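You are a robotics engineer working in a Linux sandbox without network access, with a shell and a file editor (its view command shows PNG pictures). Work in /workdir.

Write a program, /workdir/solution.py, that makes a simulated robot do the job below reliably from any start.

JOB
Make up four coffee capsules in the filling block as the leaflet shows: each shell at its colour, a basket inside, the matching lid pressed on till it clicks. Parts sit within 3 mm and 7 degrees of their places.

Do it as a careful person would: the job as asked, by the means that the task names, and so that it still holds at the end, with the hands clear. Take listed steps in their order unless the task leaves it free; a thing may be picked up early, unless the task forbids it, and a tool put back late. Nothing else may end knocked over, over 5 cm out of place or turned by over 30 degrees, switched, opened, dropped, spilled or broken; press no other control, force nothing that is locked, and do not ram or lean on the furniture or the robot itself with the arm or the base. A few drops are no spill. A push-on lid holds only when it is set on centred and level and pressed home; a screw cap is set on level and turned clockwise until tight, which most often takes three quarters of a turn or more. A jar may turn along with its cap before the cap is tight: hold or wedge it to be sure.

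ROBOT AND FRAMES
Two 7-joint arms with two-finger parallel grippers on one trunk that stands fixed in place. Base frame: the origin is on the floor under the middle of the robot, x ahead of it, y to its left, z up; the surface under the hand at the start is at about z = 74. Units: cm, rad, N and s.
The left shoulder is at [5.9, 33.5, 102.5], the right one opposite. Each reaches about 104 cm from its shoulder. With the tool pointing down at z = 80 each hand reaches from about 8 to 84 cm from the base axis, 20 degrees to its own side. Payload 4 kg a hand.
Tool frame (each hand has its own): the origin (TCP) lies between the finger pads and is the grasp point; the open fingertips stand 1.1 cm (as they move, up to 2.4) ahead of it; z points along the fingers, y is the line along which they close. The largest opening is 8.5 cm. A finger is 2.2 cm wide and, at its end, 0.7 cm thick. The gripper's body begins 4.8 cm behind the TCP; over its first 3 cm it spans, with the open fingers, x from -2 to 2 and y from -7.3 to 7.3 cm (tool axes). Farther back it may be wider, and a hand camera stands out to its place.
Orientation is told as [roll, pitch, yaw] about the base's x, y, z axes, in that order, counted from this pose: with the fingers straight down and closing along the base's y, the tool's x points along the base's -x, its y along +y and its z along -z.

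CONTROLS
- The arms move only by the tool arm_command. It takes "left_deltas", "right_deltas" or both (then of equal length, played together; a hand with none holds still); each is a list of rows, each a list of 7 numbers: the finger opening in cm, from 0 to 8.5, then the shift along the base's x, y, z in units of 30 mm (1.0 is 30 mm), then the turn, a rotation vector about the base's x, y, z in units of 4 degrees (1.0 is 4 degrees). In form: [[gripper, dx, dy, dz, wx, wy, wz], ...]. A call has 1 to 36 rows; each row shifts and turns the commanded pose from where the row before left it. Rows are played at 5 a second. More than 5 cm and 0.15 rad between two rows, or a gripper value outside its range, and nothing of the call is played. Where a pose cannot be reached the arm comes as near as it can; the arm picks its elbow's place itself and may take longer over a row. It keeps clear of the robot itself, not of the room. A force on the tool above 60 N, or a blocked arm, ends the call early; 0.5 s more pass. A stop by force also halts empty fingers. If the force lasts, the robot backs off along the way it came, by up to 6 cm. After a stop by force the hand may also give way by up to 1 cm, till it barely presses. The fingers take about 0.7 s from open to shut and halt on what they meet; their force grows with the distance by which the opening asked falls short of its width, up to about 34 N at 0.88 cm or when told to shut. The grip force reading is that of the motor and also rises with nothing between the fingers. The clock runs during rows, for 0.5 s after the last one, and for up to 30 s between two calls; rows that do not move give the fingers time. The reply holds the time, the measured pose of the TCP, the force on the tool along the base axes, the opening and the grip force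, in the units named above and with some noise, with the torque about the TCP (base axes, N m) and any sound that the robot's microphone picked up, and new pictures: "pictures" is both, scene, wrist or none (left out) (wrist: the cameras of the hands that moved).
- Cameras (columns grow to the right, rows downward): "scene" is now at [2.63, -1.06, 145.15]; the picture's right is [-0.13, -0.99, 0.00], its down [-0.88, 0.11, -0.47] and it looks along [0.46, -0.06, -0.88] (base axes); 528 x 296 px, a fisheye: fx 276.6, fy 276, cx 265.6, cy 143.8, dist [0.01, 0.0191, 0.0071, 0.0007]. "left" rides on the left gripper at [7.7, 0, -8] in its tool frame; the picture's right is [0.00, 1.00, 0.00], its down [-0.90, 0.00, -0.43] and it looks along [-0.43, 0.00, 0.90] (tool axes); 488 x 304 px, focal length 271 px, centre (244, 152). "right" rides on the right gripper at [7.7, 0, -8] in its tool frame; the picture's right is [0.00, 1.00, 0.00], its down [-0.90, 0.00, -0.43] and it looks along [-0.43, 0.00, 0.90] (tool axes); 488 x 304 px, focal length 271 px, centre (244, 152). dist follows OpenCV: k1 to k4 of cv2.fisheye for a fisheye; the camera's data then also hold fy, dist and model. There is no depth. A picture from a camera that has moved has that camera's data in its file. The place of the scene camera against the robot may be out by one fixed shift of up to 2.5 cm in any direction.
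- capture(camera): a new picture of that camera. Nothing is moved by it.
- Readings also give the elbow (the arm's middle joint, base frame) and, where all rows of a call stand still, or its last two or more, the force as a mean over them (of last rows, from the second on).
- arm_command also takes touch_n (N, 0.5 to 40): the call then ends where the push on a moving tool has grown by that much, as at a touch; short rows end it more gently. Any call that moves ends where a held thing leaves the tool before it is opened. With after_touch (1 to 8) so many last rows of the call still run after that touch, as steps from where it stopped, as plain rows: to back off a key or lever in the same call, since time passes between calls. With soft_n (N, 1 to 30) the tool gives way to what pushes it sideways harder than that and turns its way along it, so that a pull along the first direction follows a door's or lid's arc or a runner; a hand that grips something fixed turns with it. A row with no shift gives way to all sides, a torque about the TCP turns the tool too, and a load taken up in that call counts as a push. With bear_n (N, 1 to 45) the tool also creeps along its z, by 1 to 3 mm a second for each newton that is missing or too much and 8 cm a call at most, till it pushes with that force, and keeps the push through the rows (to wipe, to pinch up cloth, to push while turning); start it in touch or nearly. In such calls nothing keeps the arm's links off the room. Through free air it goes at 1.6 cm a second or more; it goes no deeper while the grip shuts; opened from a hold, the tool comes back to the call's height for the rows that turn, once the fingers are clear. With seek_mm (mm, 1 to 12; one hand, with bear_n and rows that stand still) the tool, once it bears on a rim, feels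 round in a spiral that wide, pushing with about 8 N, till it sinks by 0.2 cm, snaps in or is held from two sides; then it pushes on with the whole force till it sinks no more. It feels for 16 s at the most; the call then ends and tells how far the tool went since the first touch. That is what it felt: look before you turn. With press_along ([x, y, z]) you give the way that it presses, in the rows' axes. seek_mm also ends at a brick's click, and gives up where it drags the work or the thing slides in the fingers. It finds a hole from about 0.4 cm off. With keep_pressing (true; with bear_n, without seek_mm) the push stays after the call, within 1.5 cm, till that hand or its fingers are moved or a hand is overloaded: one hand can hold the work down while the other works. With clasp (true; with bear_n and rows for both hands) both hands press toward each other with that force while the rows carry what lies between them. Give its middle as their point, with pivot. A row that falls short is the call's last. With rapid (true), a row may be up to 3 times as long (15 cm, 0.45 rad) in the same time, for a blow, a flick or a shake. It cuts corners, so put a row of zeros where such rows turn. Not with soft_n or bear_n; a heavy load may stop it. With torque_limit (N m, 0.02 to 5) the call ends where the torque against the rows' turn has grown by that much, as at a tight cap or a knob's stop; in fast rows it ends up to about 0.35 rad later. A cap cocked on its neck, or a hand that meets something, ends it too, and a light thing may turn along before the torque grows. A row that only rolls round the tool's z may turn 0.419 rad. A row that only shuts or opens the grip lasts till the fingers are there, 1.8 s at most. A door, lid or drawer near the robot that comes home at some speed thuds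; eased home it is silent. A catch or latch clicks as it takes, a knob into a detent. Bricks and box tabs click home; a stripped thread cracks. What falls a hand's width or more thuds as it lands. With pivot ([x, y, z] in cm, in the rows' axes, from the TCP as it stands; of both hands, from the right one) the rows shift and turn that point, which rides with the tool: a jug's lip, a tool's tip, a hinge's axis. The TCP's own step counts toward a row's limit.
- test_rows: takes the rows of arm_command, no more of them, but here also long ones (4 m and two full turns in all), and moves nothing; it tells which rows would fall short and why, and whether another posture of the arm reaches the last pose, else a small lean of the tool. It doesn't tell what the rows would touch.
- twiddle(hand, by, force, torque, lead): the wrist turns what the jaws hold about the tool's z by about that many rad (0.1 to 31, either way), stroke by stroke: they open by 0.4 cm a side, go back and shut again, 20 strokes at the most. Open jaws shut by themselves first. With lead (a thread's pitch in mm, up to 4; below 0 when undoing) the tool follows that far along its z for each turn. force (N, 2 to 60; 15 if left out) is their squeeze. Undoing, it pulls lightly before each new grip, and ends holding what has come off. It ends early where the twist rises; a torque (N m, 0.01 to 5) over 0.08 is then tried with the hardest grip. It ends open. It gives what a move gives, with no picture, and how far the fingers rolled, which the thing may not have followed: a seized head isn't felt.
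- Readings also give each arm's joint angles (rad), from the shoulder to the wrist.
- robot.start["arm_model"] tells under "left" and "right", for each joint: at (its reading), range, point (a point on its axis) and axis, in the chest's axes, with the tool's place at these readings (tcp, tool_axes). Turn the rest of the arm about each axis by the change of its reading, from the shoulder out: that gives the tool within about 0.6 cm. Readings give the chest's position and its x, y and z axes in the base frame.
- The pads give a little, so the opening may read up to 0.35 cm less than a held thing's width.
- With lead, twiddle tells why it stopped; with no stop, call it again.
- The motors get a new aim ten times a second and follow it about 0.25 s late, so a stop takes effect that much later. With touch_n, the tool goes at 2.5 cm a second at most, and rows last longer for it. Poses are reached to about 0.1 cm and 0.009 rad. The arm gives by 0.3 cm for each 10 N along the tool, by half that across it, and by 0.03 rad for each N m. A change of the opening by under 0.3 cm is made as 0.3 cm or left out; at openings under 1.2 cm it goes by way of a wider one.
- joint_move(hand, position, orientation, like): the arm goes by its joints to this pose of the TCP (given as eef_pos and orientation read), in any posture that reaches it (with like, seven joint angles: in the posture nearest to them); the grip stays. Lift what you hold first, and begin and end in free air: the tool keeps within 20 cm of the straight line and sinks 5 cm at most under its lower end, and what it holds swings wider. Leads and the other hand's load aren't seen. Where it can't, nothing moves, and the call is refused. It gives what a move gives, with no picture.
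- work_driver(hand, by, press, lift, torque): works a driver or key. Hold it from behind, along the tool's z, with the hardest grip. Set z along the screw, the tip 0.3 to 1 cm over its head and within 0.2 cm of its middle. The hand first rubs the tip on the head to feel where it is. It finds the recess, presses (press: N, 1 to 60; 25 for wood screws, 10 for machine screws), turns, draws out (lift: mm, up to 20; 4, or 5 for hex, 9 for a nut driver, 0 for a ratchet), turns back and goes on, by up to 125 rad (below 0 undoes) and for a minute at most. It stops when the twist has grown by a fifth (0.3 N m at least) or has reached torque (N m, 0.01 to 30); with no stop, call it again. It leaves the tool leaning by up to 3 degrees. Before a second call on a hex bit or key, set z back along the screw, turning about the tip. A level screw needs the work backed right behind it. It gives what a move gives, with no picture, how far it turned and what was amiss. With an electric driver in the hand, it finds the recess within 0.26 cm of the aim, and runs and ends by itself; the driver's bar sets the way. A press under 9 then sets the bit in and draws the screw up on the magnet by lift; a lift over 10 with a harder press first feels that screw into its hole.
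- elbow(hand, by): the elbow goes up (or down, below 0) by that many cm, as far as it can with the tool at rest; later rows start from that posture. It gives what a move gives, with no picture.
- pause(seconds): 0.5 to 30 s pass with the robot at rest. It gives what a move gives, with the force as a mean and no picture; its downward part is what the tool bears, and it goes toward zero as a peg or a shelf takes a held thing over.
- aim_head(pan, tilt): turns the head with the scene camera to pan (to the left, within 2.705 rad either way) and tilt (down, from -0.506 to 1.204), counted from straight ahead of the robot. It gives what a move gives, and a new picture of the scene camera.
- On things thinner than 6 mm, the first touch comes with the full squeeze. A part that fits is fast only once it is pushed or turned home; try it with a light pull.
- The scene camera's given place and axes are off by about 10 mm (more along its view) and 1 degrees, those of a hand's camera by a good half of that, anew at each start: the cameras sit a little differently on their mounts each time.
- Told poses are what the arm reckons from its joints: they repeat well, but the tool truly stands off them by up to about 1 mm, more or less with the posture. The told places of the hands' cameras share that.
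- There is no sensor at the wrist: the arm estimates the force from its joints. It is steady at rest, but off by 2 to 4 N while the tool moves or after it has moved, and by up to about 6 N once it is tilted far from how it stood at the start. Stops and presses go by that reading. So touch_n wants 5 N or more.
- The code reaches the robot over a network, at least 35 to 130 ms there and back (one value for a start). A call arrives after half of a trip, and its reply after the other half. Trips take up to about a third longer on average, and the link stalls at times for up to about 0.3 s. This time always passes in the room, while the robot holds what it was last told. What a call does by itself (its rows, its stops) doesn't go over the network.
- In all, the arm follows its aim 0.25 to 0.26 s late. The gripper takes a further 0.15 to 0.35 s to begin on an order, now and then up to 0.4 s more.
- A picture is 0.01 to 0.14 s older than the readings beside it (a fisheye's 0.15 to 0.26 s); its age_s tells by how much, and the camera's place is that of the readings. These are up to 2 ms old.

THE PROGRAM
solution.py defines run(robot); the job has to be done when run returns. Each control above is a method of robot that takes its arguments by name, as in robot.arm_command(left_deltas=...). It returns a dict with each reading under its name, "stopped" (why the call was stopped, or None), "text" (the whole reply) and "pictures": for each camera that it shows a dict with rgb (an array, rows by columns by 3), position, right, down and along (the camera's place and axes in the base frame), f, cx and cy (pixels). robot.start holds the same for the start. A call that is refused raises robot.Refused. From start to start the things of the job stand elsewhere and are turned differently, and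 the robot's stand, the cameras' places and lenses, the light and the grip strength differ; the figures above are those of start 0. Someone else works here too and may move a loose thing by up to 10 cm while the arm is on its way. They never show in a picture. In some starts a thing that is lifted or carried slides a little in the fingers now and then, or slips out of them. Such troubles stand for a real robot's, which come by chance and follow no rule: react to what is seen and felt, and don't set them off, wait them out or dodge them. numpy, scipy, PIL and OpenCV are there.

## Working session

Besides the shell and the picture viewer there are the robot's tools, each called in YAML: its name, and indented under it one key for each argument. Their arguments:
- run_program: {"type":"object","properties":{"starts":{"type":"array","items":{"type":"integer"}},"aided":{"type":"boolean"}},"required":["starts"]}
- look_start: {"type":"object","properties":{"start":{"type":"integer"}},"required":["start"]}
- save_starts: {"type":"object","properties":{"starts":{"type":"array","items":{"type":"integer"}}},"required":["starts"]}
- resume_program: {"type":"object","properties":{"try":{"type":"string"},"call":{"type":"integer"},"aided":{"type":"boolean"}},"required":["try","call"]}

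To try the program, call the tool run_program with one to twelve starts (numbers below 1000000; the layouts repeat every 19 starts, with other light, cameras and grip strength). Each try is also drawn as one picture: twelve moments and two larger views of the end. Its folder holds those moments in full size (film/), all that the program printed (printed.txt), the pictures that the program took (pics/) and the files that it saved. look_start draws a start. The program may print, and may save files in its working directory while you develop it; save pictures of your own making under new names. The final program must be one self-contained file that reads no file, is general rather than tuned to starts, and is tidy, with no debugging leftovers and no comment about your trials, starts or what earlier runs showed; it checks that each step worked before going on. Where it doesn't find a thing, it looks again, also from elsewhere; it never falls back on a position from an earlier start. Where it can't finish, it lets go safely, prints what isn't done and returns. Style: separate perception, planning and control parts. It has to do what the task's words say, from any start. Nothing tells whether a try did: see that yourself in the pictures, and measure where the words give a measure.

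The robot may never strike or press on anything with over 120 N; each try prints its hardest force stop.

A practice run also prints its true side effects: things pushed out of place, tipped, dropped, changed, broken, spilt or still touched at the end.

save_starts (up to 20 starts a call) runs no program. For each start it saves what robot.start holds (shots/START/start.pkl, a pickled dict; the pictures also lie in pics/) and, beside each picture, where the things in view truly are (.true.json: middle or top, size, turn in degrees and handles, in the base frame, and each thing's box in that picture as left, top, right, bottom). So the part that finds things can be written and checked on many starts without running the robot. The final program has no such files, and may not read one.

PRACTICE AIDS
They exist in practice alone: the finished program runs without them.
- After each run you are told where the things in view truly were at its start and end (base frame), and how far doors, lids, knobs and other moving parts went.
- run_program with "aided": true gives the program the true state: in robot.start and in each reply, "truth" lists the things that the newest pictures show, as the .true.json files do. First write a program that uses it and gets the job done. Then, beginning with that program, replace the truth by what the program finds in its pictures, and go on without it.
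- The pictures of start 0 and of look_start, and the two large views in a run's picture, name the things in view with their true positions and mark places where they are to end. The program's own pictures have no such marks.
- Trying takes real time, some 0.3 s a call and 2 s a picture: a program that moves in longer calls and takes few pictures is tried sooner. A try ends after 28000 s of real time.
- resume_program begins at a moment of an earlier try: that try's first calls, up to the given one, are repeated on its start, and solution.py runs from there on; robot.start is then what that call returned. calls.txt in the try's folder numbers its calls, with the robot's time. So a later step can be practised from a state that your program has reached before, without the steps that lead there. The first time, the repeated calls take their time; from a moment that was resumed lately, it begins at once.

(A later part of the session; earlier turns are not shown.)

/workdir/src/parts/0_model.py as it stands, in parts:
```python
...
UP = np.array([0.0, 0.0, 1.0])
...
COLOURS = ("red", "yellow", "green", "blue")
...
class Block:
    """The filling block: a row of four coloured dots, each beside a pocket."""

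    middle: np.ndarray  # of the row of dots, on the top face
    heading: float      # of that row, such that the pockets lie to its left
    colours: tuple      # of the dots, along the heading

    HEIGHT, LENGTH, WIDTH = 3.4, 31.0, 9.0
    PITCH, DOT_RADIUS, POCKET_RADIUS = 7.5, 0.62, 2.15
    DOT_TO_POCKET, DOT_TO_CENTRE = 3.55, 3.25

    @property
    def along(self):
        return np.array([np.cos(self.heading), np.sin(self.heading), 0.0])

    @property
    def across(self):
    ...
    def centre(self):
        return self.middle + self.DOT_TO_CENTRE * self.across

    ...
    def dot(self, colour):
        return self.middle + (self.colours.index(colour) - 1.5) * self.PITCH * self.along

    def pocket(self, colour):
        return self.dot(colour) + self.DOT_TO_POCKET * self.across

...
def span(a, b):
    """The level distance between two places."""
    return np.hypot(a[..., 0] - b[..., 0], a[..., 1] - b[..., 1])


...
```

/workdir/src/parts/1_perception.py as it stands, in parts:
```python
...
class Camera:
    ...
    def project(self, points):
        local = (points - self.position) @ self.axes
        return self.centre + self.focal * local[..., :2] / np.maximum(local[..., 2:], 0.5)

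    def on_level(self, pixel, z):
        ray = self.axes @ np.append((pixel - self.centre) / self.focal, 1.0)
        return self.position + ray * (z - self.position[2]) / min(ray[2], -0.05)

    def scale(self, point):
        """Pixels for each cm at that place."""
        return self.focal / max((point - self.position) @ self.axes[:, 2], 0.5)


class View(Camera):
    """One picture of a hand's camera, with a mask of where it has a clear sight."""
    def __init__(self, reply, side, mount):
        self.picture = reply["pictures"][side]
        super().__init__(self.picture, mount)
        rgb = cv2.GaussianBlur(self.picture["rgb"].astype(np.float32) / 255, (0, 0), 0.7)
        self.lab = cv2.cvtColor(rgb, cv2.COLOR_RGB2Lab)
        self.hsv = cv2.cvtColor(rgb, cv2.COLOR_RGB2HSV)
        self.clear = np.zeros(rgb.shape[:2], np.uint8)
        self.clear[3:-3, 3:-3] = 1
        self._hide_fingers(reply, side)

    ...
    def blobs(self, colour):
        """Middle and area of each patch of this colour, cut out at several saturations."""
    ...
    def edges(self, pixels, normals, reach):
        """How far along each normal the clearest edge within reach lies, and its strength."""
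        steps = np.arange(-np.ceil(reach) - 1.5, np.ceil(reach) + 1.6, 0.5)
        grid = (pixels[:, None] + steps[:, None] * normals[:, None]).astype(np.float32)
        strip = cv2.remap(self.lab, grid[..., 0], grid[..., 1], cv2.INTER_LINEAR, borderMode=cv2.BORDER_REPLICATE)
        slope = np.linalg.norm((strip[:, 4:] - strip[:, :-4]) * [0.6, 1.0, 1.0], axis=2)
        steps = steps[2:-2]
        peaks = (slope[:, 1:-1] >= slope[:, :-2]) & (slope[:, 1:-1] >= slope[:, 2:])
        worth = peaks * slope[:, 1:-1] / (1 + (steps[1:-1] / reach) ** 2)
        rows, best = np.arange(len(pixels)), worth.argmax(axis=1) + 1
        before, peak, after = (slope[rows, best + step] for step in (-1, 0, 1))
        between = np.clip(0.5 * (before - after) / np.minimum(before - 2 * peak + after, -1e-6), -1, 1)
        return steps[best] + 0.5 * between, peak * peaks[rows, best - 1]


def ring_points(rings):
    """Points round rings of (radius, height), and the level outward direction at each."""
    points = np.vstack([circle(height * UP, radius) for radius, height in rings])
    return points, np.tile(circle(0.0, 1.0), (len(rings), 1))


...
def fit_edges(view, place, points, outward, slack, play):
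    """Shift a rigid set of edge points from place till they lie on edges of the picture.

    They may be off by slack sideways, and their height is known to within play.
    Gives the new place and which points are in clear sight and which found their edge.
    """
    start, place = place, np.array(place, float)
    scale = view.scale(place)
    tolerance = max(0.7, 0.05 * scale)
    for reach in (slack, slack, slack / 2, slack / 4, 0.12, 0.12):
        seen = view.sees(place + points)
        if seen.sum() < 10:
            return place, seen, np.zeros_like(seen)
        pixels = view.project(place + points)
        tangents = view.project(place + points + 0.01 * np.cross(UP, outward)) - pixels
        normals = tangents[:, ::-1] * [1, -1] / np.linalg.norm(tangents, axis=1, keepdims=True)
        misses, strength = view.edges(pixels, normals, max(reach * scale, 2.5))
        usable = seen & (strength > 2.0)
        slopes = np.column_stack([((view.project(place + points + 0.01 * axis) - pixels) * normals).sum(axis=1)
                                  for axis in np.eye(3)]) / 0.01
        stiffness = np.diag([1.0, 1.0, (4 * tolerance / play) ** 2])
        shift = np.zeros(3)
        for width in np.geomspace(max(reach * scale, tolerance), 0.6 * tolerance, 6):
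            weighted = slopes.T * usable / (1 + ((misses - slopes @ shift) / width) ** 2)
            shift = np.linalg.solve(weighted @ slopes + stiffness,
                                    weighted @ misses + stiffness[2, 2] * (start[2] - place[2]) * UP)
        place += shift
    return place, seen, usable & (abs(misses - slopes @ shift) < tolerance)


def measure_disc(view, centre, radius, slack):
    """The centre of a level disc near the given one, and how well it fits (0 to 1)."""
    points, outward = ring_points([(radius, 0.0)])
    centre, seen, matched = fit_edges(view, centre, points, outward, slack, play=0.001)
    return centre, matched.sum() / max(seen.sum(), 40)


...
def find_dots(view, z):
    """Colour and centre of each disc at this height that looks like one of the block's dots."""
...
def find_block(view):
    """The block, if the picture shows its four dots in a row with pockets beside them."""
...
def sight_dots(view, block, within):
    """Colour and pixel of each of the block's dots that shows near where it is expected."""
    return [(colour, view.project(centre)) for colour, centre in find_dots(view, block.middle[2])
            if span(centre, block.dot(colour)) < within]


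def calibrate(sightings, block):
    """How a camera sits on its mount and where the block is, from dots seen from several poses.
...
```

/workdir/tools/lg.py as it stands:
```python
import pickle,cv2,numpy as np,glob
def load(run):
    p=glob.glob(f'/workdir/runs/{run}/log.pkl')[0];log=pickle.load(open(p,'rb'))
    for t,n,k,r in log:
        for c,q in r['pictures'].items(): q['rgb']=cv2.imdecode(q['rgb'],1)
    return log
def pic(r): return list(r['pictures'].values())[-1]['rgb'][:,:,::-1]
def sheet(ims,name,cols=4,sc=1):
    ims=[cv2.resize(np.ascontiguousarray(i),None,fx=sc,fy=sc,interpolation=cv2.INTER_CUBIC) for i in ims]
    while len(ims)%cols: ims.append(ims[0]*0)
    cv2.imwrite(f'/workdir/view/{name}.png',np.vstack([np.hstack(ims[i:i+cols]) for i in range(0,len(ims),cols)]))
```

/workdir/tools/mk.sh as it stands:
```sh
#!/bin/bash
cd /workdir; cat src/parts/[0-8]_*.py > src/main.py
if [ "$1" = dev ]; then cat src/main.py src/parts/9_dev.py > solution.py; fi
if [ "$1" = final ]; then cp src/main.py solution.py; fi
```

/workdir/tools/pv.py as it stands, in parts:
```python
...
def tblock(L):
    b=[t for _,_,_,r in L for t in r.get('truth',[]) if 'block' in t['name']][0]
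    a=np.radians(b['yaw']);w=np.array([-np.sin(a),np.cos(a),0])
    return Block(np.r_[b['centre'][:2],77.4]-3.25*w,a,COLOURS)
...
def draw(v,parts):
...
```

```bash
cd /workdir; head -45 runs/012_start1/trace.txt | cut -c1-170; python - <<'EOF'
import sys;sys.path[:0]=['tools','src']
from pv import *
L=load('012_start1');ims=[]
for t,n,k,r in L:
    if 'calibrate' in t and r['pictures'] and len(ims)<4:
        v=View(r,'left',np.zeros(6));ims.append(draw(v,[]))
        for colour in COLOURS:
            for pixel, area in v.blobs(colour):
                guess = v.on_level(pixel, 77.4)
                size = area / (np.pi * (Block.DOT_RADIUS * v.scale(guess)) ** 2)
                if .2<size<2.5 and len(ims)<3: print(len(ims),colour,guess,round(size,2),measure_disc(v,guess,.62,.3))
sheet(ims,'a',2,.7)
EOF
```

```text
1 1.2 prepare/take_easy_posture l [44.0, 28.03, 108.04] [0.0, -0.002, 0.002] F [0.2, -0.9, -0.3] gap 8.52 0.1  
2 3.8 prepare/take_easy_posture r [43.97, -27.99, 108.04] [0.003, -0.002, 0.003] F [-1.9, 2.0, 1.1] gap 8.52 0.1  
3 6.0 prepare/go l [35.94, 48.03, 99.95] [-0.002, 0.002, 0.745] F [-0.6, -1.4, 0.6] gap 8.52 0.0  
4 8.2 prepare/go r [35.95, -47.99, 100.0] [-0.002, 0.005, -0.755] F [0.3, -0.1, 1.1] gap 8.52 0.0  
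5 11.9 locate_block/travel/go l [40.02, 3.94, 109.9] [0.002, 0.004, -0.415] F [0.5, -1.0, 0.3] gap 8.52 0.1  
6 12.7 prepare/locate_block/look l [39.99, 4.03, 109.89] [0.0, 0.002, -0.415] F [0.2, -1.0, 0.4] gap 8.52 0.0  
7 15.0 locate_block/travel/go l [55.99, 4.03, 109.88] [0.0, 0.003, -0.23] F [-1.3, -0.3, 0.0] gap 8.52 0.1  
8 15.8 prepare/locate_block/look l [55.99, 4.04, 109.84] [0.0, 0.003, -0.23] F [-1.5, -0.4, -0.2] gap 8.52 0.1  
9 18.7 locate_block/travel/go l [38.0, 23.97, 109.86] [0.0, 0.0, 0.011] F [-0.4, -1.4, -0.2] gap 8.52 0.1  
10 19.5 prepare/locate_block/look l [38.02, 23.97, 109.85] [0.0, 0.002, 0.011] F [-0.1, -1.5, -0.8] gap 8.52 0.0  
11 21.6 locate_block/travel/go l [24.0, 12.02, 109.85] [0.007, 0.0, -0.572] F [0.3, -0.4, -0.2] gap 8.52 0.1  
12 22.4 prepare/locate_block/look l [24.03, 12.03, 109.88] [0.004, 0.002, -0.571] F [0.0, -0.5, 0.0] gap 8.52 0.0  
13 25.6 locate_block/travel/go l [56.07, 24.0, 109.87] [0.001, 0.003, 0.113] F [-1.8, -1.4, 0.3] gap 8.52 0.1  
14 26.4 prepare/locate_block/look l [56.05, 23.99, 109.85] [0.001, 0.003, 0.112] F [-1.8, -1.5, -0.3] gap 8.52 0.1  
15 29.5 locate_block/travel/go l [27.96, 39.91, 109.94] [-0.002, -0.002, 0.583] F [-0.6, -1.3, 0.5] gap 8.52 0.0  
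16 30.3 prepare/locate_block/look l [28.05, 39.91, 109.94] [0.002, 0.001, 0.581] F [-0.3, -0.8, 0.5] gap 8.52 0.1  
17 33.0 locate_block/travel/go l [56.05, 41.96, 109.85] [0.002, 0.005, 0.471] F [-0.5, -0.4, 0.2] gap 8.52 0.0  
18 33.8 prepare/locate_block/look l [56.03, 41.97, 109.84] [0.0, 0.004, 0.471] F [-0.5, -0.9, -0.1] gap 8.52 0.1  
19 36.2 travel/park/go l [35.95, 48.01, 99.88] [-0.002, -0.002, 0.747] F [-0.3, -1.4, 0.0] gap 8.52 0.0  
20 40.0 locate_block/travel/go r [40.02, -3.95, 109.88] [-0.002, 0.009, 0.41] F [-1.2, -0.6, -0.4] gap 8.52 0.1  
21 40.7 prepare/locate_block/look r [40.03, -4.01, 109.88] [-0.002, 0.005, 0.41] F [-0.9, -0.6, -0.1] gap 8.52 0.1  
22 43.3 calibrate_camera/travel/go r [56.11, 10.68, 95.86] [-0.007, 0.003, 0.216] F [0.2, 0.8, 1.4] gap 8.52 0.1  
23 44.0 prepare/calibrate_camera/look r [56.11, 10.64, 95.83] [-0.007, 0.0, 0.216] F [0.1, 0.3, 1.2] gap 8.52 0.1  
24 45.8 calibrate_camera/travel/go r [55.68, 3.65, 85.93] [-0.005, -0.302, 0.234] F [-1.1, -1.5, 0.3] gap 8.52 0.0  
25 46.5 prepare/calibrate_camera/look r [55.66, 3.69, 85.89] [-0.007, -0.299, 0.234] F [-1.2, -1.3, 0.1] gap 8.52 0.0  
26 49.1 calibrate_camera/travel/go r [56.18, 10.67, 91.9] [-0.002, 0.0, -0.682] F [-1.0, 0.4, -0.9] gap 8.52 0.0  
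27 49.9 prepare/calibrate_camera/look r [56.19, 10.65, 91.94] [-0.002, -0.002, -0.682] F [-1.1, 0.5, -1.0] gap 8.52 0.0  
28 52.1 calibrate_camera/travel/go r [56.24, 10.67, 95.9] [-0.004, 0.0, -1.583] F [-0.1, -1.9, 0.6] gap 8.52 0.1  
29 52.9 prepare/calibrate_camera/look r [56.24, 10.67, 95.94] [-0.004, 0.0, -1.585] F [0.1, -1.8, 0.4] gap 8.52 0.2  
30 55.4 calibrate_camera/travel/go r [56.25, 10.71, 93.9] [-0.001, 0.004, -2.487] F [-0.1, -0.3, 0.2] gap 8.52 0.0  
31 56.1 prepare/calibrate_camera/look r [56.23, 10.71, 93.83] [-0.001, 0.002, -2.485] F [0.0, -0.2, 0.3] gap 8.52 0.0  
32 57.8 calibrate_camera/travel/go r [55.92, 6.69, 84.9] [-0.002, 0.002, -2.524] F [-0.4, 0.3, -0.6] gap 8.52 0.1  
33 58.6 prepare/calibrate_camera/look r [55.93, 6.69, 84.88] [-0.002, 0.002, -2.524] F [-0.5, 0.4, -0.5] gap 8.52 0.1  
    C [4, 3, 4, 3, 4, 3] [-0.33 -0.14  0.85] [ 0.24  0.24 -0.72] [59.1   9.95 77.39] -93.8 0.04
34 59.7 travel/rise/go r [55.93, 6.73, 85.86] [-0.002, 0.003, -2.524] F [-0.7, 0.6, -0.9] gap 8.52 0.1  
35 64.5 prepare/travel/go r [38.06, -23.99, 109.8] [-0.004, -0.003, -0.014] F [-0.4, 0.2, 0.6] gap 8.52 0.0  
36 65.2 prepare/look/look r [38.09, -23.95, 109.8] [-0.007, -0.002, -0.017] F [-0.7, 0.3, 1.1] gap 8.52 0.0  
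    P ['ye.l [ 47.8 -26.   74. ] 0.83', 'bl.l [ 57.6 -12.1  74. ] 0.79', 'gr.l [40.3 -7.7 74. ] 0.78', 'br.b [69.8 14.1 74. ] 0.75']
37 67.2 prepare/travel/go r [56.06, -23.92, 109.79] [-0.003, 0.003, -0.115] F [-1.9, 0.1, -0.1] gap 8.52 0.0  
38 67.9 prepare/look/look r [56.07, -23.97, 109.77] [-0.004, 0.0, -0.115] F [-1.8, -0.4, 0.3] gap 8.52 0.1  
    P ['ye.l [ 47.8 -26.   74. ] 0.86', 'bl.l [ 57.7 -12.2  74. ] 0.74', 'br.b [69.2  4.1 74. ] 0.68', 're.l [ 48.1 -16.6  74. ] 0.65', 'br.b [75.9  6.5 74. ] 0.63']
39 70.9 travel/park/go r [36.07, -47.96, 99.82] [0.0, 0.0, -0.757] F [0.4, -0.6, -0.3] gap 8.52 0.0  
40 74.6 calibrate_camera/travel/go l [55.82, 10.14, 95.82] [0.002, 0.003, 0.063] F [0.7, -0.9, -0.6] gap 8.52 0.0  
41 75.4 prepare/calibrate_camera/look l [55.82, 10.18, 95.84] [0.002, 0.003, 0.064] F [0.8, -1.0, -0.6] gap 8.52 0.1  
42 77.1 calibrate_camera/travel/go l [56.24, 17.17, 83.84] [0.002, 0.002, 0.082] F [0.5, -1.3, -0.6] gap 8.52 0.1  Traceback (most recent call last):
  File "<stdin>", line 6, in <module>
  File "/workdir/src/main.py", line 174, in __init__
    self.picture = reply["pictures"][side]
                   ~~~~~~~~~~~~~~~~~^^^^^^
KeyError: 'left'
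```

View /workdir/view/a.png

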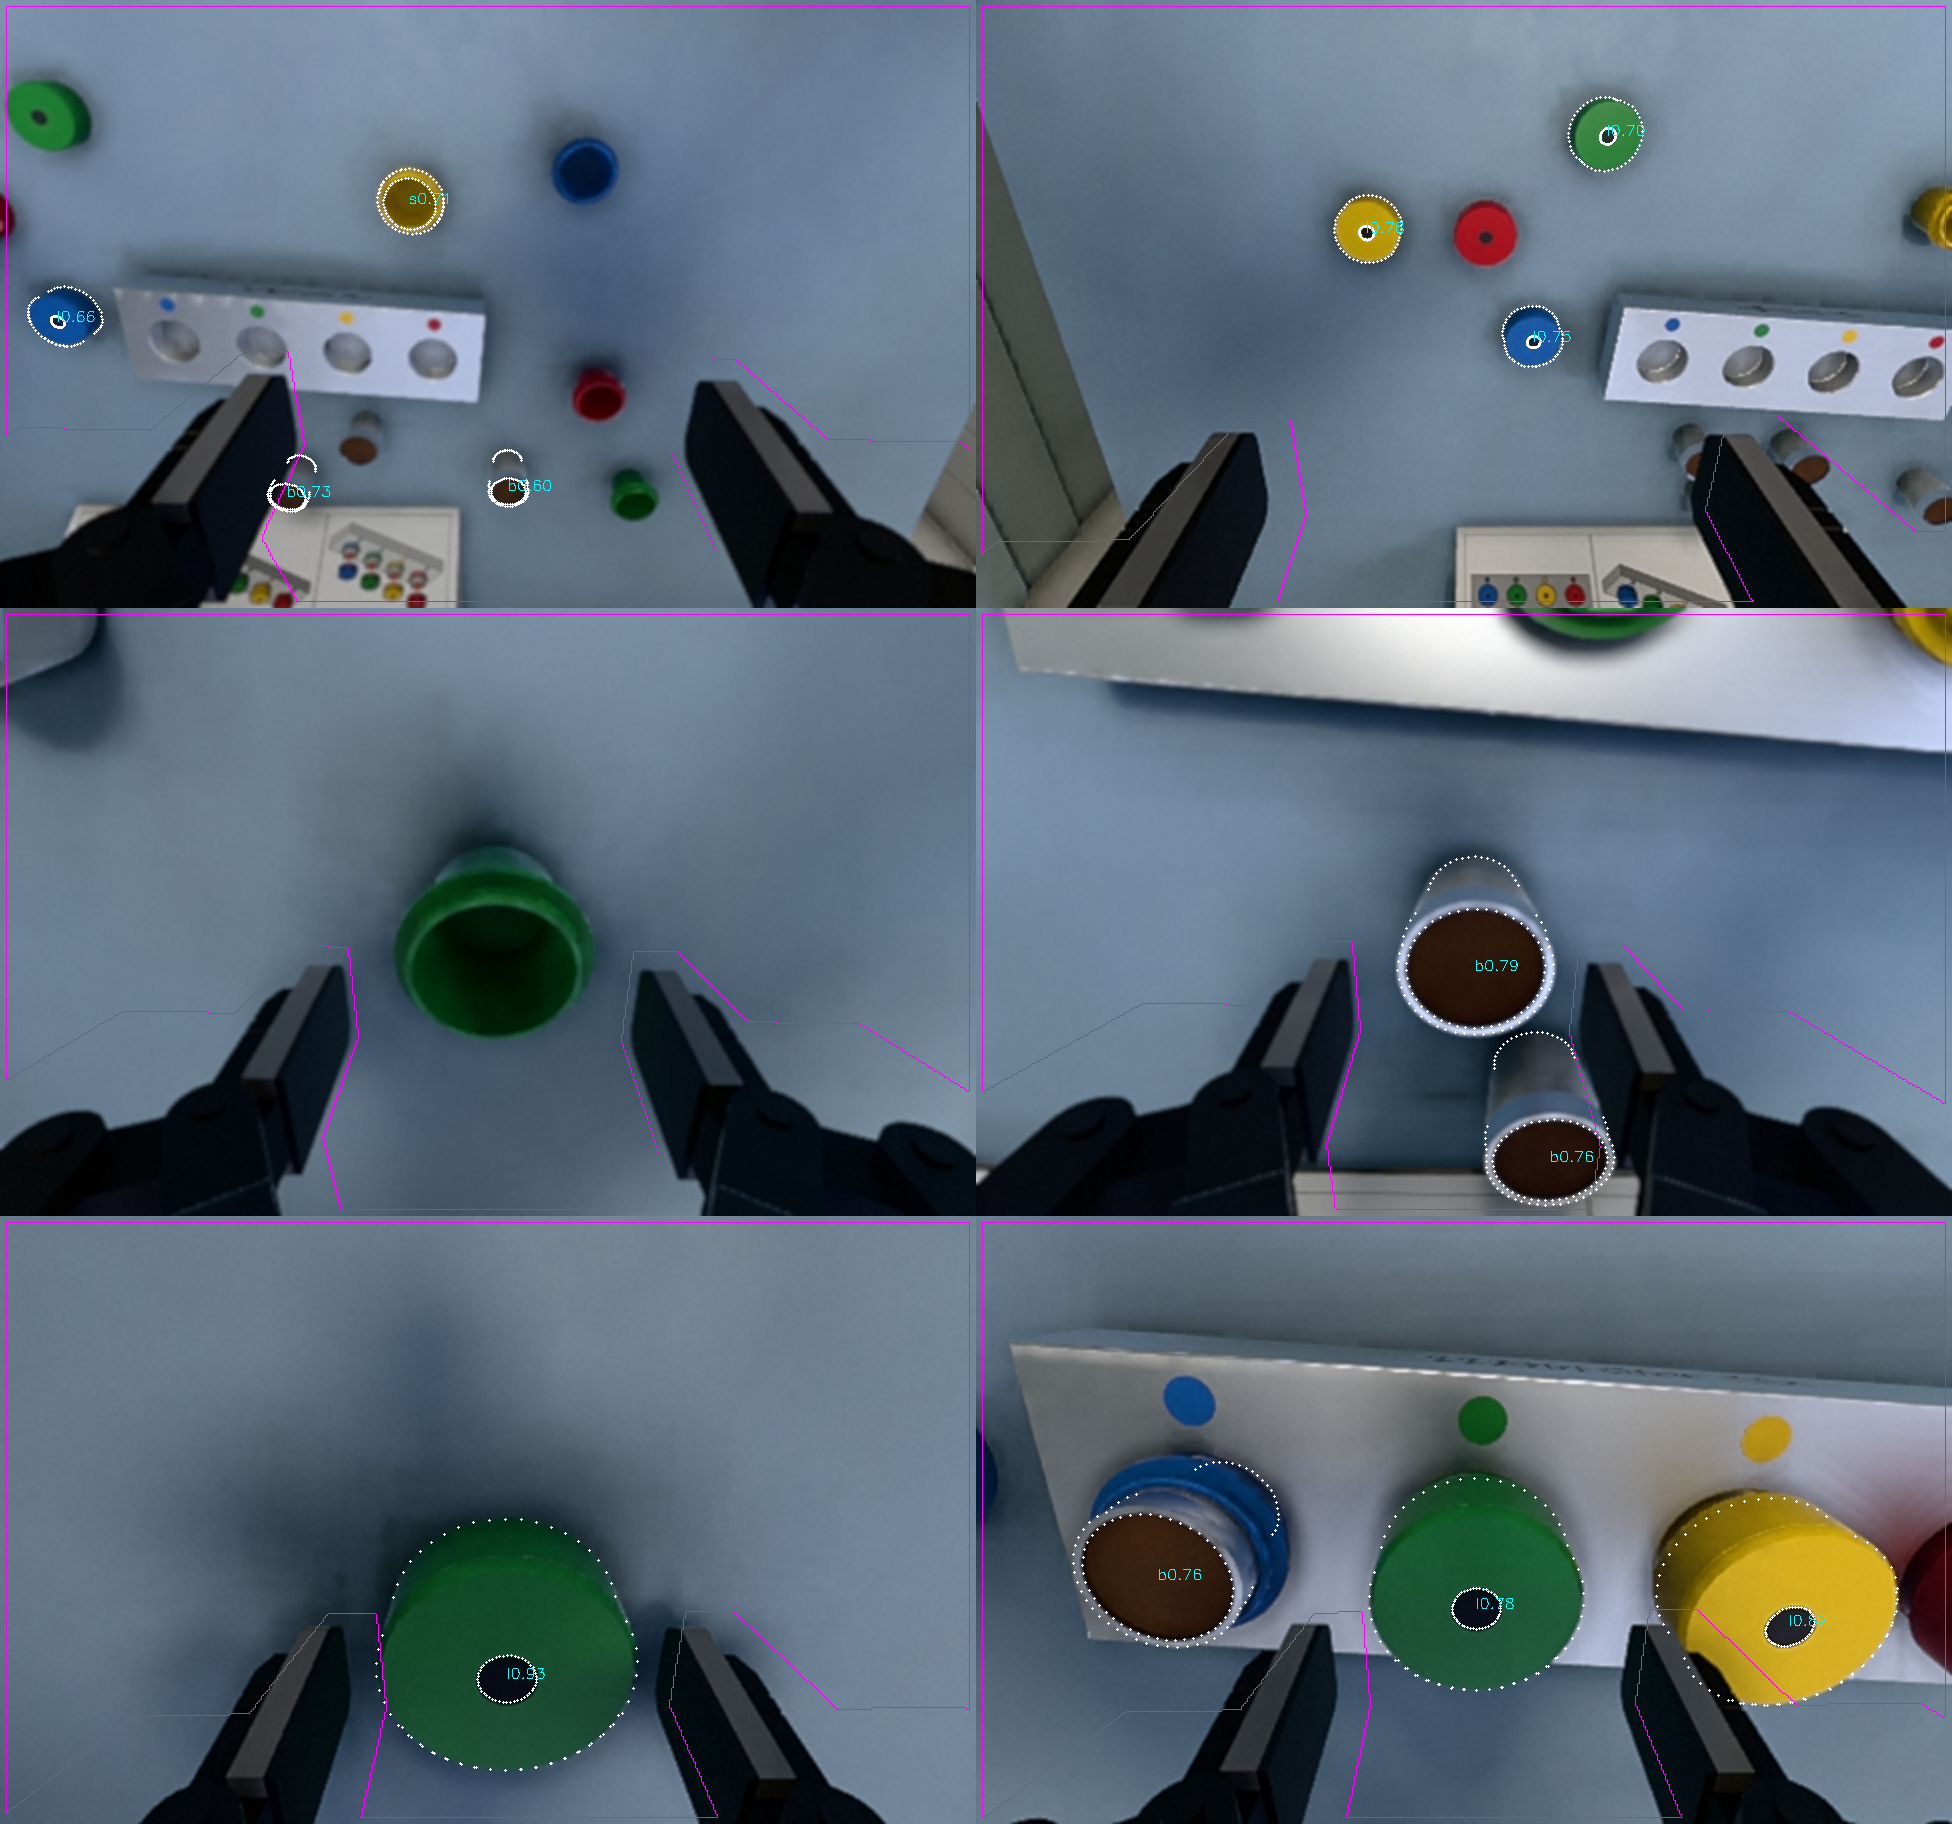

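```bash
cd /workdir; python - <<'EOF'
import sys;sys.path[:0]=['tools','src']
from pv import *
L=load('012_start1');B=tblock(L);n=0
def radius(v,c,r,img):
    v.lab,keep=img,v.lab
    pts,o=ring_points([(r,0)]);px=v.project(c+pts);t=v.project(c+pts+.01*np.cross(UP,o))-px;nn=t[:,::-1]*[1,-1]/np.linalg.norm(t,axis=1,keepdims=True)
    m,s=v.edges(px,nn,2.5);sl=((v.project(c+pts+.01*o)-px)*nn).sum(1)/.01;v.lab=keep
    return np.median(m/sl)+r,np.std(m),np.median(s)
for t,_,k,r in L[:54]:
    if r['pictures'] and ('calib' in t or _!='start' and n<1):
        side=list(r['pictures'])[-1];v=View(r,side,np.zeros(6));n+=1
        rgb=cv2.GaussianBlur(v.picture['rgb'].astype(np.float32)/2.55,(0,0),.7);out=[]
        for colour in COLOURS:
            c=[g for g in (v.on_level(p,77.4) for p,a in v.blobs(colour) if .25<a/(np.pi*(.62*v.scale(v.on_level(p,77.4)))**2)<2.2) if span(g,B.dot(colour))<3]
            if not c:continue
            c,s=measure_disc(v,c[0],.62,.3)
            out.append('%s s%.2f lab %.2f %.1f rgb %.2f %.1f'%(colour[0],s,*radius(v,c,.62,v.lab)[:2],*radius(v,c,.62,rgb)[:2]))
        print(side[0],round(v.scale(B.middle)),' | '.join(out))
EOF
```

```text
l 6 r s0.38 lab 0.45 0.8 rgb 0.51 0.8 | y s0.38 lab 0.47 0.6 rgb 0.52 0.6 | b s0.46 lab 0.47 0.5 rgb 0.50 0.5
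r 10 r s1.00 lab 0.59 0.1 rgb 0.62 0.1 | y s1.00 lab 0.63 0.1 rgb 0.60 0.1 | g s1.00 lab 0.62 0.1 rgb 0.64 0.1 | b s0.31 lab 0.63 1.2 rgb 0.68 0.9
r 15 y s1.00 lab 0.66 0.1 rgb 0.65 0.2 | g s1.00 lab 0.65 0.1 rgb 0.67 0.1 | b s0.23 lab 0.63 1.5 rgb 0.63 1.3
r 11 r s1.00 lab 0.63 0.1 rgb 0.64 0.1 | y s1.00 lab 0.64 0.1 rgb 0.62 0.1 | g s1.00 lab 0.63 0.1 rgb 0.64 0.1 | b s1.00 lab 0.65 0.1 rgb 0.65 0.1
r 10 y s1.00 lab 0.62 0.1 rgb 0.63 0.1 | g s1.00 lab 0.61 0.1 rgb 0.64 0.1 | b s1.00 lab 0.63 0.1 rgb 0.63 0.1
r 11 r s1.00 lab 0.62 0.1 rgb 0.64 0.1 | y s1.00 lab 0.62 0.1 rgb 0.63 0.1 | g s1.00 lab 0.62 0.1 rgb 0.64 0.1 | b s1.00 lab 0.64 0.1 rgb 0.64 0.1
r 17 y s0.98 lab 0.66 0.1 rgb 0.67 0.1 | g s0.98 lab 0.66 0.1 rgb 0.67 0.1 | b s0.60 lab 0.68 0.4 rgb 0.67 0.4
l 10 r s0.42 lab 0.52 0.7 rgb 0.55 0.7 | y s0.69 lab 0.56 0.1 rgb 0.53 0.1 | g s0.50 lab 0.55 0.3 rgb 0.57 0.3 | b s0.98 lab 0.58 0.1 rgb 0.58 0.1
l 17 r s0.42 lab 0.55 0.7 rgb 0.57 0.7 | y s0.50 lab 0.57 0.2 rgb 0.57 0.2 | g s0.98 lab 0.59 0.2 rgb 0.59 0.3
l 16 y s0.52 lab 0.56 0.6 rgb 0.58 0.6 | g s0.42 lab 0.55 0.6 rgb 0.57 0.6 | b s0.38 lab 0.56 0.3 rgb 0.57 0.3
l 12 r s0.38 lab 0.50 0.6 rgb 0.54 0.7 | y s0.52 lab 0.55 0.2 rgb 0.55 0.2 | g s0.48 lab 0.56 0.2 rgb 0.59 0.2
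l 10 r s0.40 lab 0.49 0.7 rgb 0.51 0.7 | y s0.42 lab 0.54 0.2 rgb 0.53 0.3 | g s0.52 lab 0.56 0.2 rgb 0.58 0.2
l 11 r s0.38 lab 0.52 0.7 rgb 0.55 0.7 | y s0.46 lab 0.54 0.4 rgb 0.56 0.4 | g s0.73 lab 0.57 0.2 rgb 0.58 0.2 | b s0.92 lab 0.58 0.1 rgb 0.59 0.1
```

```bash
cd /workdir; cat > /tmp/t.py <<'EOF'
import sys;sys.path[:0]=['tools','src']
from pv import *
L=load('012_start1');B=tblock(L);n=0
def radius(v,c,r,img):
    v.lab,keep=img/[.6,1,1],v.lab
    c=c.copy()
    for it in range(3):
        pts,o=ring_points([(r,0)]);px=v.project(c+pts);t=v.project(c+pts+.01*np.cross(UP,o))-px;nn=t[:,::-1]*[1,-1]/np.linalg.norm(t,axis=1,keepdims=True)
        m,s=v.edges(px,nn,2.5);sl=((v.project(c+pts+.01*o)-px)*nn).sum(1)/.01
        x=np.linalg.lstsq(np.c_[o[:,:2],np.ones(48)],m/sl,rcond=None)[0];c[:2]+=x[:2];r+=x[2]
    v.lab=keep
    return r
for t,_,k,r in L[:54]:
    if r['pictures'] and ('calib' in t or _!='start' and n<1):
        side=list(r['pictures'])[-1];v=View(r,side,np.zeros(6));n+=1
        out=[]
        for g in (1,2.2,3):
          rgb=cv2.GaussianBlur((v.picture['rgb'].astype(np.float32)/255)**g*100,(0,0),.7);o=[]
          for colour in COLOURS:
            c=[g for g in (v.on_level(p,77.4) for p,a in v.blobs(colour) if .25<a/(np.pi*(.62*v.scale(v.on_level(p,77.4)))**2)<2.2) if span(g,B.dot(colour))<3]
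            o.append(radius(v,c[0],.62,rgb) if c else 0)
          out.append(np.array(o))
        print(side[0],round(v.scale(B.middle)),*out)
EOF
python /tmp/t.py
```

```text
l 6 [0.51 0.52 0.   0.51] [0.59 0.6  0.   0.57] [0.62 0.62 0.   0.59]
r 10 [0.62 0.61 0.63 0.7 ] [0.65 0.67 0.66 0.69] [0.66 0.69 0.67 0.69]
r 15 [0.   0.65 0.67 0.7 ] [0.   0.7  0.68 0.7 ] [0.   0.72 0.69 0.69]
r 11 [0.64 0.62 0.64 0.64] [0.66 0.67 0.66 0.67] [0.67 0.69 0.67 0.68]
r 10 [0.   0.63 0.64 0.62] [0.   0.65 0.66 0.65] [0.   0.67 0.67 0.67]
r 11 [0.64 0.63 0.64 0.63] [0.65 0.65 0.66 0.66] [0.66 0.66 0.67 0.67]
r 17 [0.   0.67 0.67 0.67] [0.   0.68 0.68 0.69] [0.   0.68 0.69 0.7 ]
l 10 [0.56 0.53 0.58 0.58] [0.6  0.61 0.61 0.61] [0.62 0.64 0.62 0.63]
l 17 [0.57 0.57 0.59 0.  ] [0.6  0.61 0.62 0.  ] [0.61 0.63 0.65 0.  ]
l 16 [0.   0.58 0.57 0.57] [0.   0.61 0.59 0.59] [0.   0.62 0.61 0.6 ]
l 12 [0.55 0.55 0.59 0.  ] [0.59 0.61 0.61 0.  ] [0.62 0.64 0.62 0.  ]
l 10 [0.54 0.54 0.58 0.  ] [0.59 0.6  0.6  0.  ] [0.62 0.64 0.62 0.  ]
l 11 [0.55 0.57 0.57 0.59] [0.6  0.61 0.59 0.61] [0.62 0.62 0.61 0.63]
```

```bash
cd /workdir/src/parts; python - <<'EOF'
s=open('1_perception.py').read()
s=s.replace('''        rgb = cv2.GaussianBlur(self.picture["rgb"].astype(np.float32) / 255, (0, 0), 0.7)
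''','''        self.light = cv2.GaussianBlur((self.picture["rgb"].astype(np.float32) / 255) ** 2.2, (0, 0), 0.7)
        rgb = self.light ** (1 / 2.2)
''')
a=s.index('        strip = cv2.remap(self.lab');b=s.index('def ring_points')
s=s[:a]+'''        light, lab = (cv2.remap(image, grid[..., 0], grid[..., 1], cv2.INTER_LINEAR, borderMode=cv2.BORDER_REPLICATE)
                      for image in (self.light, self.lab))
        slope = np.linalg.norm(light[:, 4:] - light[:, :-4], axis=2)
        peaks = (slope[:, 1:-1] >= slope[:, :-2]) & (slope[:, 1:-1] >= slope[:, 2:])
        strength = peaks * np.linalg.norm((lab[:, 5:-1] - lab[:, 1:-5]) * [0.6, 1.0, 1.0], axis=2)
        steps = steps[3:-3]
        rows, best = np.arange(len(pixels)), (strength / (1 + (steps / reach) ** 2)).argmax(axis=1)
        before, peak, after = (slope[rows, best + step] for step in range(3))
        between = np.clip(0.5 * (before - after) / np.minimum(before - 2 * peak + after, -1e-9), -1, 1)
        return steps[best] + 0.5 * between, strength[rows, best]


'''+s[b:]
s=s.replace('''    centre, seen, matched = fit_edges(view, centre, points, outward, slack, play=0.001)
    return centre, matched.sum() / max(seen.sum(), 40)''','''    fitted, seen, matched = fit_edges(view, centre, points, outward, slack, play=20.0)
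    if not 0.75 < view.scale(fitted) / view.scale(centre) < 1.25:
        return centre, 0.0
    return view.on_level(view.project(fitted), centre[2]), matched.sum() / max(seen.sum(), 40)''')
s=s.replace('''        stiffness = np.diag([1.0, 1.0, (4 * tolerance / play) ** 2])''','''        stiffness = np.diag([0.01, 0.01, (4 * tolerance / play) ** 2])''')
open('1_perception.py','w').write(s)
s=open('0_model.py').read()
s=s.replace('7.5, 0.62, 2.15','7.5, 0.65, 2.15')
open('0_model.py','w').write(s)
EOF
cd /workdir; tools/mk.sh dev; cat > /tmp/t.py <<'EOF'
import sys;sys.path[:0]=['tools','src']
from pv import *
L=load('012_start1');B=tblock(L);n=0;S={'left':[],'right':[]}
for t,_,k,r in L[:54]:
    if r['pictures'] and _!='start':
        side=list(r['pictures'])[-1];v=View(r,side,np.zeros(6));d=sight_dots(v,B,3);b=find_block(v)
        print(t[:20],side,len(d),len(find_dots(v,77.4)),b and b.centre,[round(measure_disc(v,B.pocket(c),2.15,.6)[1],2) for c in COLOURS])
        if 'calib' in t:S[side].append((v.picture,d))
for s in S:
    m,b,e=calibrate(S[s],B);print(m,b.centre,B.centre,e)
EOF
python /tmp/t.py
```

```text
prepare/locate_block left 3 5 None [np.float64(0.21), np.float64(0.31), np.float64(0.29), np.float64(0.31)]
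prepare/locate_block left 4 8 [58.25 10.21 77.4 ] [np.float64(0.88), np.float64(0.9), np.float64(0.9), np.float64(0.19)]
prepare/locate_block left 3 3 None [np.float64(0.29), np.float64(0.27), np.float64(0.26), np.float64(0.23)]
prepare/locate_block left 2 3 None [np.float64(0.18), np.float64(0.0), np.float64(0.29), np.float64(0.42)]
prepare/locate_block left 4 7 [57.83 10.2  77.4 ] [np.float64(0.17), np.float64(0.19), 0.0, np.float64(0.27)]
prepare/locate_block left 2 2 None [np.float64(0.25), np.float64(0.32), np.float64(0.0), np.float64(0.0)]
prepare/locate_block left 1 3 None [0.0, np.float64(0.18), np.float64(0.0), np.float64(0.0)]
prepare/locate_block right 4 5 [59.46 10.45 77.4 ] [np.float64(1.0), np.float64(0.98), np.float64(0.96), np.float64(1.0)]
prepare/calibrate_ca right 4 4 [59.1  10.24 77.4 ] [np.float64(0.9), np.float64(0.94), np.float64(0.83), np.float64(0.77)]
prepare/calibrate_ca right 3 3 None [np.float64(0.9), np.float64(0.9), np.float64(0.73), np.float64(0.85)]
prepare/calibrate_ca right 4 4 [59.36 10.08 77.4 ] [np.float64(0.96), np.float64(0.81), np.float64(0.85), np.float64(0.77)]
prepare/calibrate_ca right 3 4 None [np.float64(0.32), np.float64(0.85), np.float64(0.83), np.float64(0.88)]
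prepare/calibrate_ca right 4 4 [59.19  9.6  77.4 ] [np.float64(0.48), np.float64(0.9), np.float64(0.75), np.float64(0.88)]
prepare/calibrate_ca right 3 3 None [np.float64(0.0), np.float64(0.8), np.float64(0.79), 0.0]
prepare/look/look right 3 4 None [np.float64(0.0), np.float64(0.54), 0.0, np.float64(0.88)]
prepare/look/look right 2 3 None [np.float64(0.0), np.float64(0.0), 0.0, np.float64(0.92)]
prepare/calibrate_ca left 4 4 [58.01  9.92 77.4 ] [np.float64(0.9), 0.0, 0.0, np.float64(0.19)]
prepare/calibrate_ca left 3 3 None [np.float64(0.25), np.float64(0.25), np.float64(0.23), np.float64(0.0)]
prepare/calibrate_ca left 3 4 None [np.float64(0.0), np.float64(0.19), np.float64(0.23), np.float64(0.15)]
prepare/calibrate_ca left 3 3 None [np.float64(0.29), np.float64(0.35), np.float64(0.6), np.float64(0.6)]
prepare/calibrate_ca left 3 3 None [np.float64(0.25), np.float64(0.83), np.float64(0.92), np.float64(0.0)]
prepare/calibrate_ca left 4 4 [60.46  9.33 77.4 ] [np.float64(0.44), np.float64(0.6), np.float64(0.35), np.float64(0.8)]
[-0.06  1.27 -0.21 -0.    0.   -0.01] [59.29  9.95 77.34] [59.3  9.9 77.4] 0.08112586323370863
[-0.34 -0.15  0.85  0.    0.   -0.01] [59.11  9.95 77.39] [59.3  9.9 77.4] 0.05686976218406414
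```

run_program:
  starts: [1]
  aided: true

```text
start 1: the program ran to its end; ended at 552 s after 359 calls; force stops 0; side effects: none; picture: runs/013_start1/film.png
truly, at the start (base frame, cm): filling block middle [59.3, 9.9, 75.7], turned -94.0 degrees; red capsule shell middle [64.7, 36.4, 75.8], turned -80.0 degrees; filled coffee basket middle [74.9, 28.3, 76.2], turned -46.0 degrees; yellow capsule shell middle [46.1, 19.9, 75.8], turned 163.0 degrees; filled coffee basket middle [70.0, 13.9, 76.2], turned 32.0 degrees; green capsule shell middle [77.5, 41.4, 75.8], turned -164.0 degrees; filled coffee basket middle [76.0, 6.4, 76.2], turned -79.0 degrees; blue capsule shell middle [43.7, 33.2, 75.8], turned 80.0 degrees; filled coffee basket middle [69.4, 4.0, 76.2], turned -143.0 degrees; red capsule lid middle [48.2, -16.6, 75.0], turned 15.0 degrees; yellow capsule lid middle [47.8, -26.0, 75.0], turned 126.0 degrees; green capsule lid middle [40.4, -7.7, 75.0], turned 21.0 degrees; blue capsule lid middle [57.8, -12.2, 75.0], turned -171.0 degrees
truly, at the end (base frame, cm): filling block middle [59.3, 9.9, 75.7], turned -94.0 degrees; red capsule shell middle [60.3, 21.1, 77.4], turned -81.0 degrees; filled coffee basket middle [58.7, -1.2, 78.0], turned -74.0 degrees; yellow capsule shell middle [59.9, 13.6, 77.4], turned -177.0 degrees; green capsule shell middle [59.2, 6.1, 77.4], turned -163.0 degrees; blue capsule shell middle [58.7, -1.3, 77.4], turned 83.0 degrees; red capsule lid middle [60.3, 21.1, 79.6], turned 53.0 degrees; yellow capsule lid middle [59.9, 13.6, 79.6], turned 163.0 degrees; green capsule lid middle [59.2, 6.1, 79.6], turned 73.0 degrees; blue capsule lid middle [58.7, -1.3, 79.6], turned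 158.0 degrees
all four capsules are made up
calls 360 sim 551.8 cpu 19
```

```bash
cd /workdir; grep -v '^    P' runs/013_start1/trace.txt | awk '/green lid/{f=1} /blue lid/{f=0} f' | cut -c1-190; grep '^    C' runs/013_start1/trace.txt; grep '^    M' runs/013_start1/trace.txt | grep -v None | awk '{k=$2" "$3; n[k]++; s[k]=s[k]" "$5} END{for(k in n)print k,s[k]}'
```

```text
294 454.0 green lid travel/park/go r [35.95, -48.32, 97.48] [-0.005, 0.007, -0.747] F [0.2, 2.5, 1.2] gap 0.0 33.8  
295 458.2 green lid look_at_pocket/travel/go l [58.94, 6.2, 84.25] [0.007, 0.007, 0.531] F [0.0, -1.4, -1.6] gap 6.52 0.0  
296 458.9 green lid look_at_pocket/look/look l [58.9, 6.21, 84.2] [0.007, 0.007, 0.531] F [0.2, -1.5, -1.8] gap 6.52 0.1  
    M in_place lid score 0.00 moved [-0.21  0.97 -0.01] err None
    M in_place basket score 0.00 moved [ 0.04 -0.08  0.04] err [0.01 0.01 0.13]
297 461.3 green lid pick/travel/go l [40.12, -7.63, 84.18] [0.011, 0.001, -0.374] F [-0.9, -1.3, -0.2] gap 6.52 0.1  
298 462.0 green lid pick/look/look l [40.11, -7.65, 84.21] [0.009, 0.004, -0.37] F [-1.2, -1.1, -0.6] gap 6.52 0.0  
299 462.9 green lid pick/go l [40.11, -7.65, 84.21] [0.009, 0.004, -0.37] F [-1.2, -1.0, -0.6] gap 6.52 0.1  
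300 464.1 green lid pick/go l [40.08, -7.67, 76.81] [0.009, 0.004, -0.372] F [-0.3, -2.4, -0.7] gap 6.52 0.2  
301 464.9 green lid pick/still_there/look l [40.09, -7.65, 76.85] [0.009, 0.004, -0.372] F [-0.2, -2.2, -0.7] gap 6.52 0.0  
    M still_there lid score 0.75 moved [ 0.1  -0.02 -0.01] err [ 0.1  -0.02 -0.01]
302 466.9 green lid pick/lower l [40.07, -7.71, 75.69] [0.007, 0.003, -0.37] F [0.2, -0.6, 1.2] gap 6.52 0.1 stopped in row 7 (left hand): the force on the tool changed by as much 
303 467.7 green lid pick/still_there/look l [40.09, -7.73, 75.71] [0.007, 0.002, -0.37] F [0.7, -0.9, 0.7] gap 6.48 0.0  
    M still_there lid score 0.74 moved [ 0.08 -0.04 -0.02] err [ 0.08 -0.04 -0.02]
304 469.5 green lid pick/set_opening l [40.07, -7.85, 76.01] [0.002, 0.002, -0.377] F [-1.9, -2.7, 6.1] gap 5.08 41.4  
305 471.5 green lid put/carry/go l [40.06, -7.83, 83.57] [0.0, 0.004, -0.375] F [1.0, -2.4, -1.5] gap 5.08 41.9  
306 474.9 green lid put/carry/go l [50.63, 6.56, 83.58] [-0.001, 0.004, 0.215] F [-0.2, -2.2, -0.7] gap 5.08 41.1  
307 477.0 green lid put/carry/go l [58.92, 5.98, 83.52] [0.0, 0.007, 0.522] F [0.4, -1.4, -0.7] gap 5.08 41.4  
308 477.8 green lid put/measure_load/look l [58.92, 6.0, 83.54] [0.0, 0.009, 0.522] F [0.4, -1.4, -0.9] gap 5.08 41.5  
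    M measure_load lid score 0.80 moved [ 0.12  0.01 -0.06] err [ 0.14  0.03 -0.03]
309 478.6 green lid put/go l [58.94, 5.98, 82.85] [0.0, 0.009, 0.522] F [0.8, -2.7, 0.2] gap 5.08 41.4  
310 479.3 green lid put/measure_load/look l [58.94, 5.99, 82.89] [0.0, 0.009, 0.522] F [0.8, -2.6, 0.1] gap 5.08 41.9  
    M measure_load lid score 0.78 moved [ 0.18  0.04 -0.06] err [ 0.1   0.03 -0.11]
311 480.1 green lid put/go l [58.87, 6.0, 82.8] [0.0, 0.009, 0.522] F [1.0, -2.2, 0.2] gap 5.08 41.6  
312 482.3 green lid put/lower l [59.01, 6.02, 81.13] [-0.002, -0.002, 0.524] F [0.0, -1.6, 5.8] gap 5.08 41.1  
313 483.2 green lid put/go l [58.88, 6.0, 82.83] [0.0, 0.009, 0.522] F [0.6, -1.8, -0.2] gap 5.08 41.9  
314 484.0 green lid put/measure_load/look l [58.88, 5.99, 82.84] [0.0, 0.009, 0.522] F [0.6, -1.8, -0.4] gap 5.08 41.1  
    M measure_load lid score 0.78 moved [ 0.08  0.01 -0.12] err [ 0.12  0.11 -0.07]
315 485.0 green lid put/go l [58.9, 6.08, 82.89] [0.0, 0.009, 0.522] F [0.5, -2.0, 0.2] gap 5.08 41.7  
316 485.7 green lid put/measure_load/look l [58.91, 6.08, 82.91] [0.0, 0.009, 0.522] F [0.5, -2.0, 0.0] gap 5.08 41.6  
    M measure_load lid score 0.76 moved [ 0.14  0.12 -0.03] err [ 0.17  0.01 -0.06]
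317 486.5 green lid put/go l [58.94, 5.93, 82.77] [0.002, 0.009, 0.522] F [0.4, -2.1, -0.5] gap 5.08 41.2  
318 488.7 green lid put/lower l [58.98, 6.03, 80.74] [0.002, 0.007, 0.522] F [-0.5, -1.6, 2.2] gap 5.08 41.8  
319 490.3 green lid put/release/set_opening l [58.95, 6.0, 80.71] [0.002, 0.007, 0.522] F [-0.6, -1.9, 0.2] gap 6.08 0.1  
320 491.2 green lid travel/rise/go l [58.94, 6.02, 86.04] [0.0, 0.007, 0.522] F [-0.3, -2.2, -0.2] gap 6.08 0.1  
321 492.6 green lid look_at_pocket/travel/go l [59.12, 6.15, 86.0] [0.0, 0.007, 0.522] F [-0.3, -1.8, 0.2] gap 6.48 0.1  
322 493.3 green lid look_at_pocket/look/look l [59.12, 6.15, 86.01] [0.0, 0.007, 0.522] F [-0.3, -1.8, 0.1] gap 6.48 0.0  
    M in_place lid score 0.82 moved [ 0.13 -0.08 -0.03] err [ 0.1  0.  -0.1]
323 495.1 green lid press_home/go l [59.14, 6.05, 86.02] [0.0, 0.007, 0.522] F [-0.3, -1.8, -0.3] gap 0.0 30.3  
324 496.3 green lid press_home/set_opening l [59.14, 6.05, 86.02] [0.0, 0.007, 0.522] F [-0.3, -1.8, -0.3] gap 0.0 30.2  
325 497.2 green lid press_home/go l [59.11, 6.17, 84.09] [0.001, 0.005, 0.522] F [-0.5, -1.2, -0.4] gap 0.0 30.1  
326 498.6 green lid press_home l [59.18, 6.09, 83.0] [0.0, 0.005, 0.522] F [-0.4, -2.5, 1.1] gap 0.0 31.3  
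327 500.7 green lid press_home/press_down l [59.33, 6.08, 82.81] [-0.007, -0.002, 0.523] F [-6.6, 3.0, 30.7] gap 0.0 31.6  ['heard: snap']
328 501.7 green lid press_home/rise/go l [59.15, 6.08, 84.01] [0.009, 0.0, 0.524] F [-0.1, -1.9, -1.7] gap 0.0 30.5  
    C [4, 3, 3, 3, 3, 4, 4] [-0.07  1.22 -0.27] [-0.39  0.3  -1.49] [59.26  9.95 77.39] -94.0 0.15
    C [5, 3, 4, 4, 4, 3] [-0.31 -0.13  0.79] [ 0.15  0.18 -0.53] [59.12  9.95 77.49] -93.9 0.1
still_there lid  0.81 0.75 0.83 0.78 0.75 0.74 0.74 0.76
measure_load basket  0.00 0.00 0.00 0.00 0.00 0.00 0.00 0.00
still_there basket  0.83 0.80 0.82 0.84 0.86 0.85 0.88 0.90
in_place shell  0.00 0.89 0.00 0.88 0.00 0.93 0.69 0.90
in_place basket  0.41 0.69 0.00 0.70 0.44 0.68 0.00 0.77
still_there shell  0.00 0.66 0.82 0.80 0.54 0.54 0.72 0.66
measure_load shell  0.51 0.49 0.55 0.54 0.53 0.51 0.57 0.54
in_place lid  0.81 0.90 0.82 0.76
measure_load lid  0.78 0.77 0.81 0.82 0.82 0.80 0.79 0.80 0.80 0.78 0.78 0.76 0.78 0.79
```

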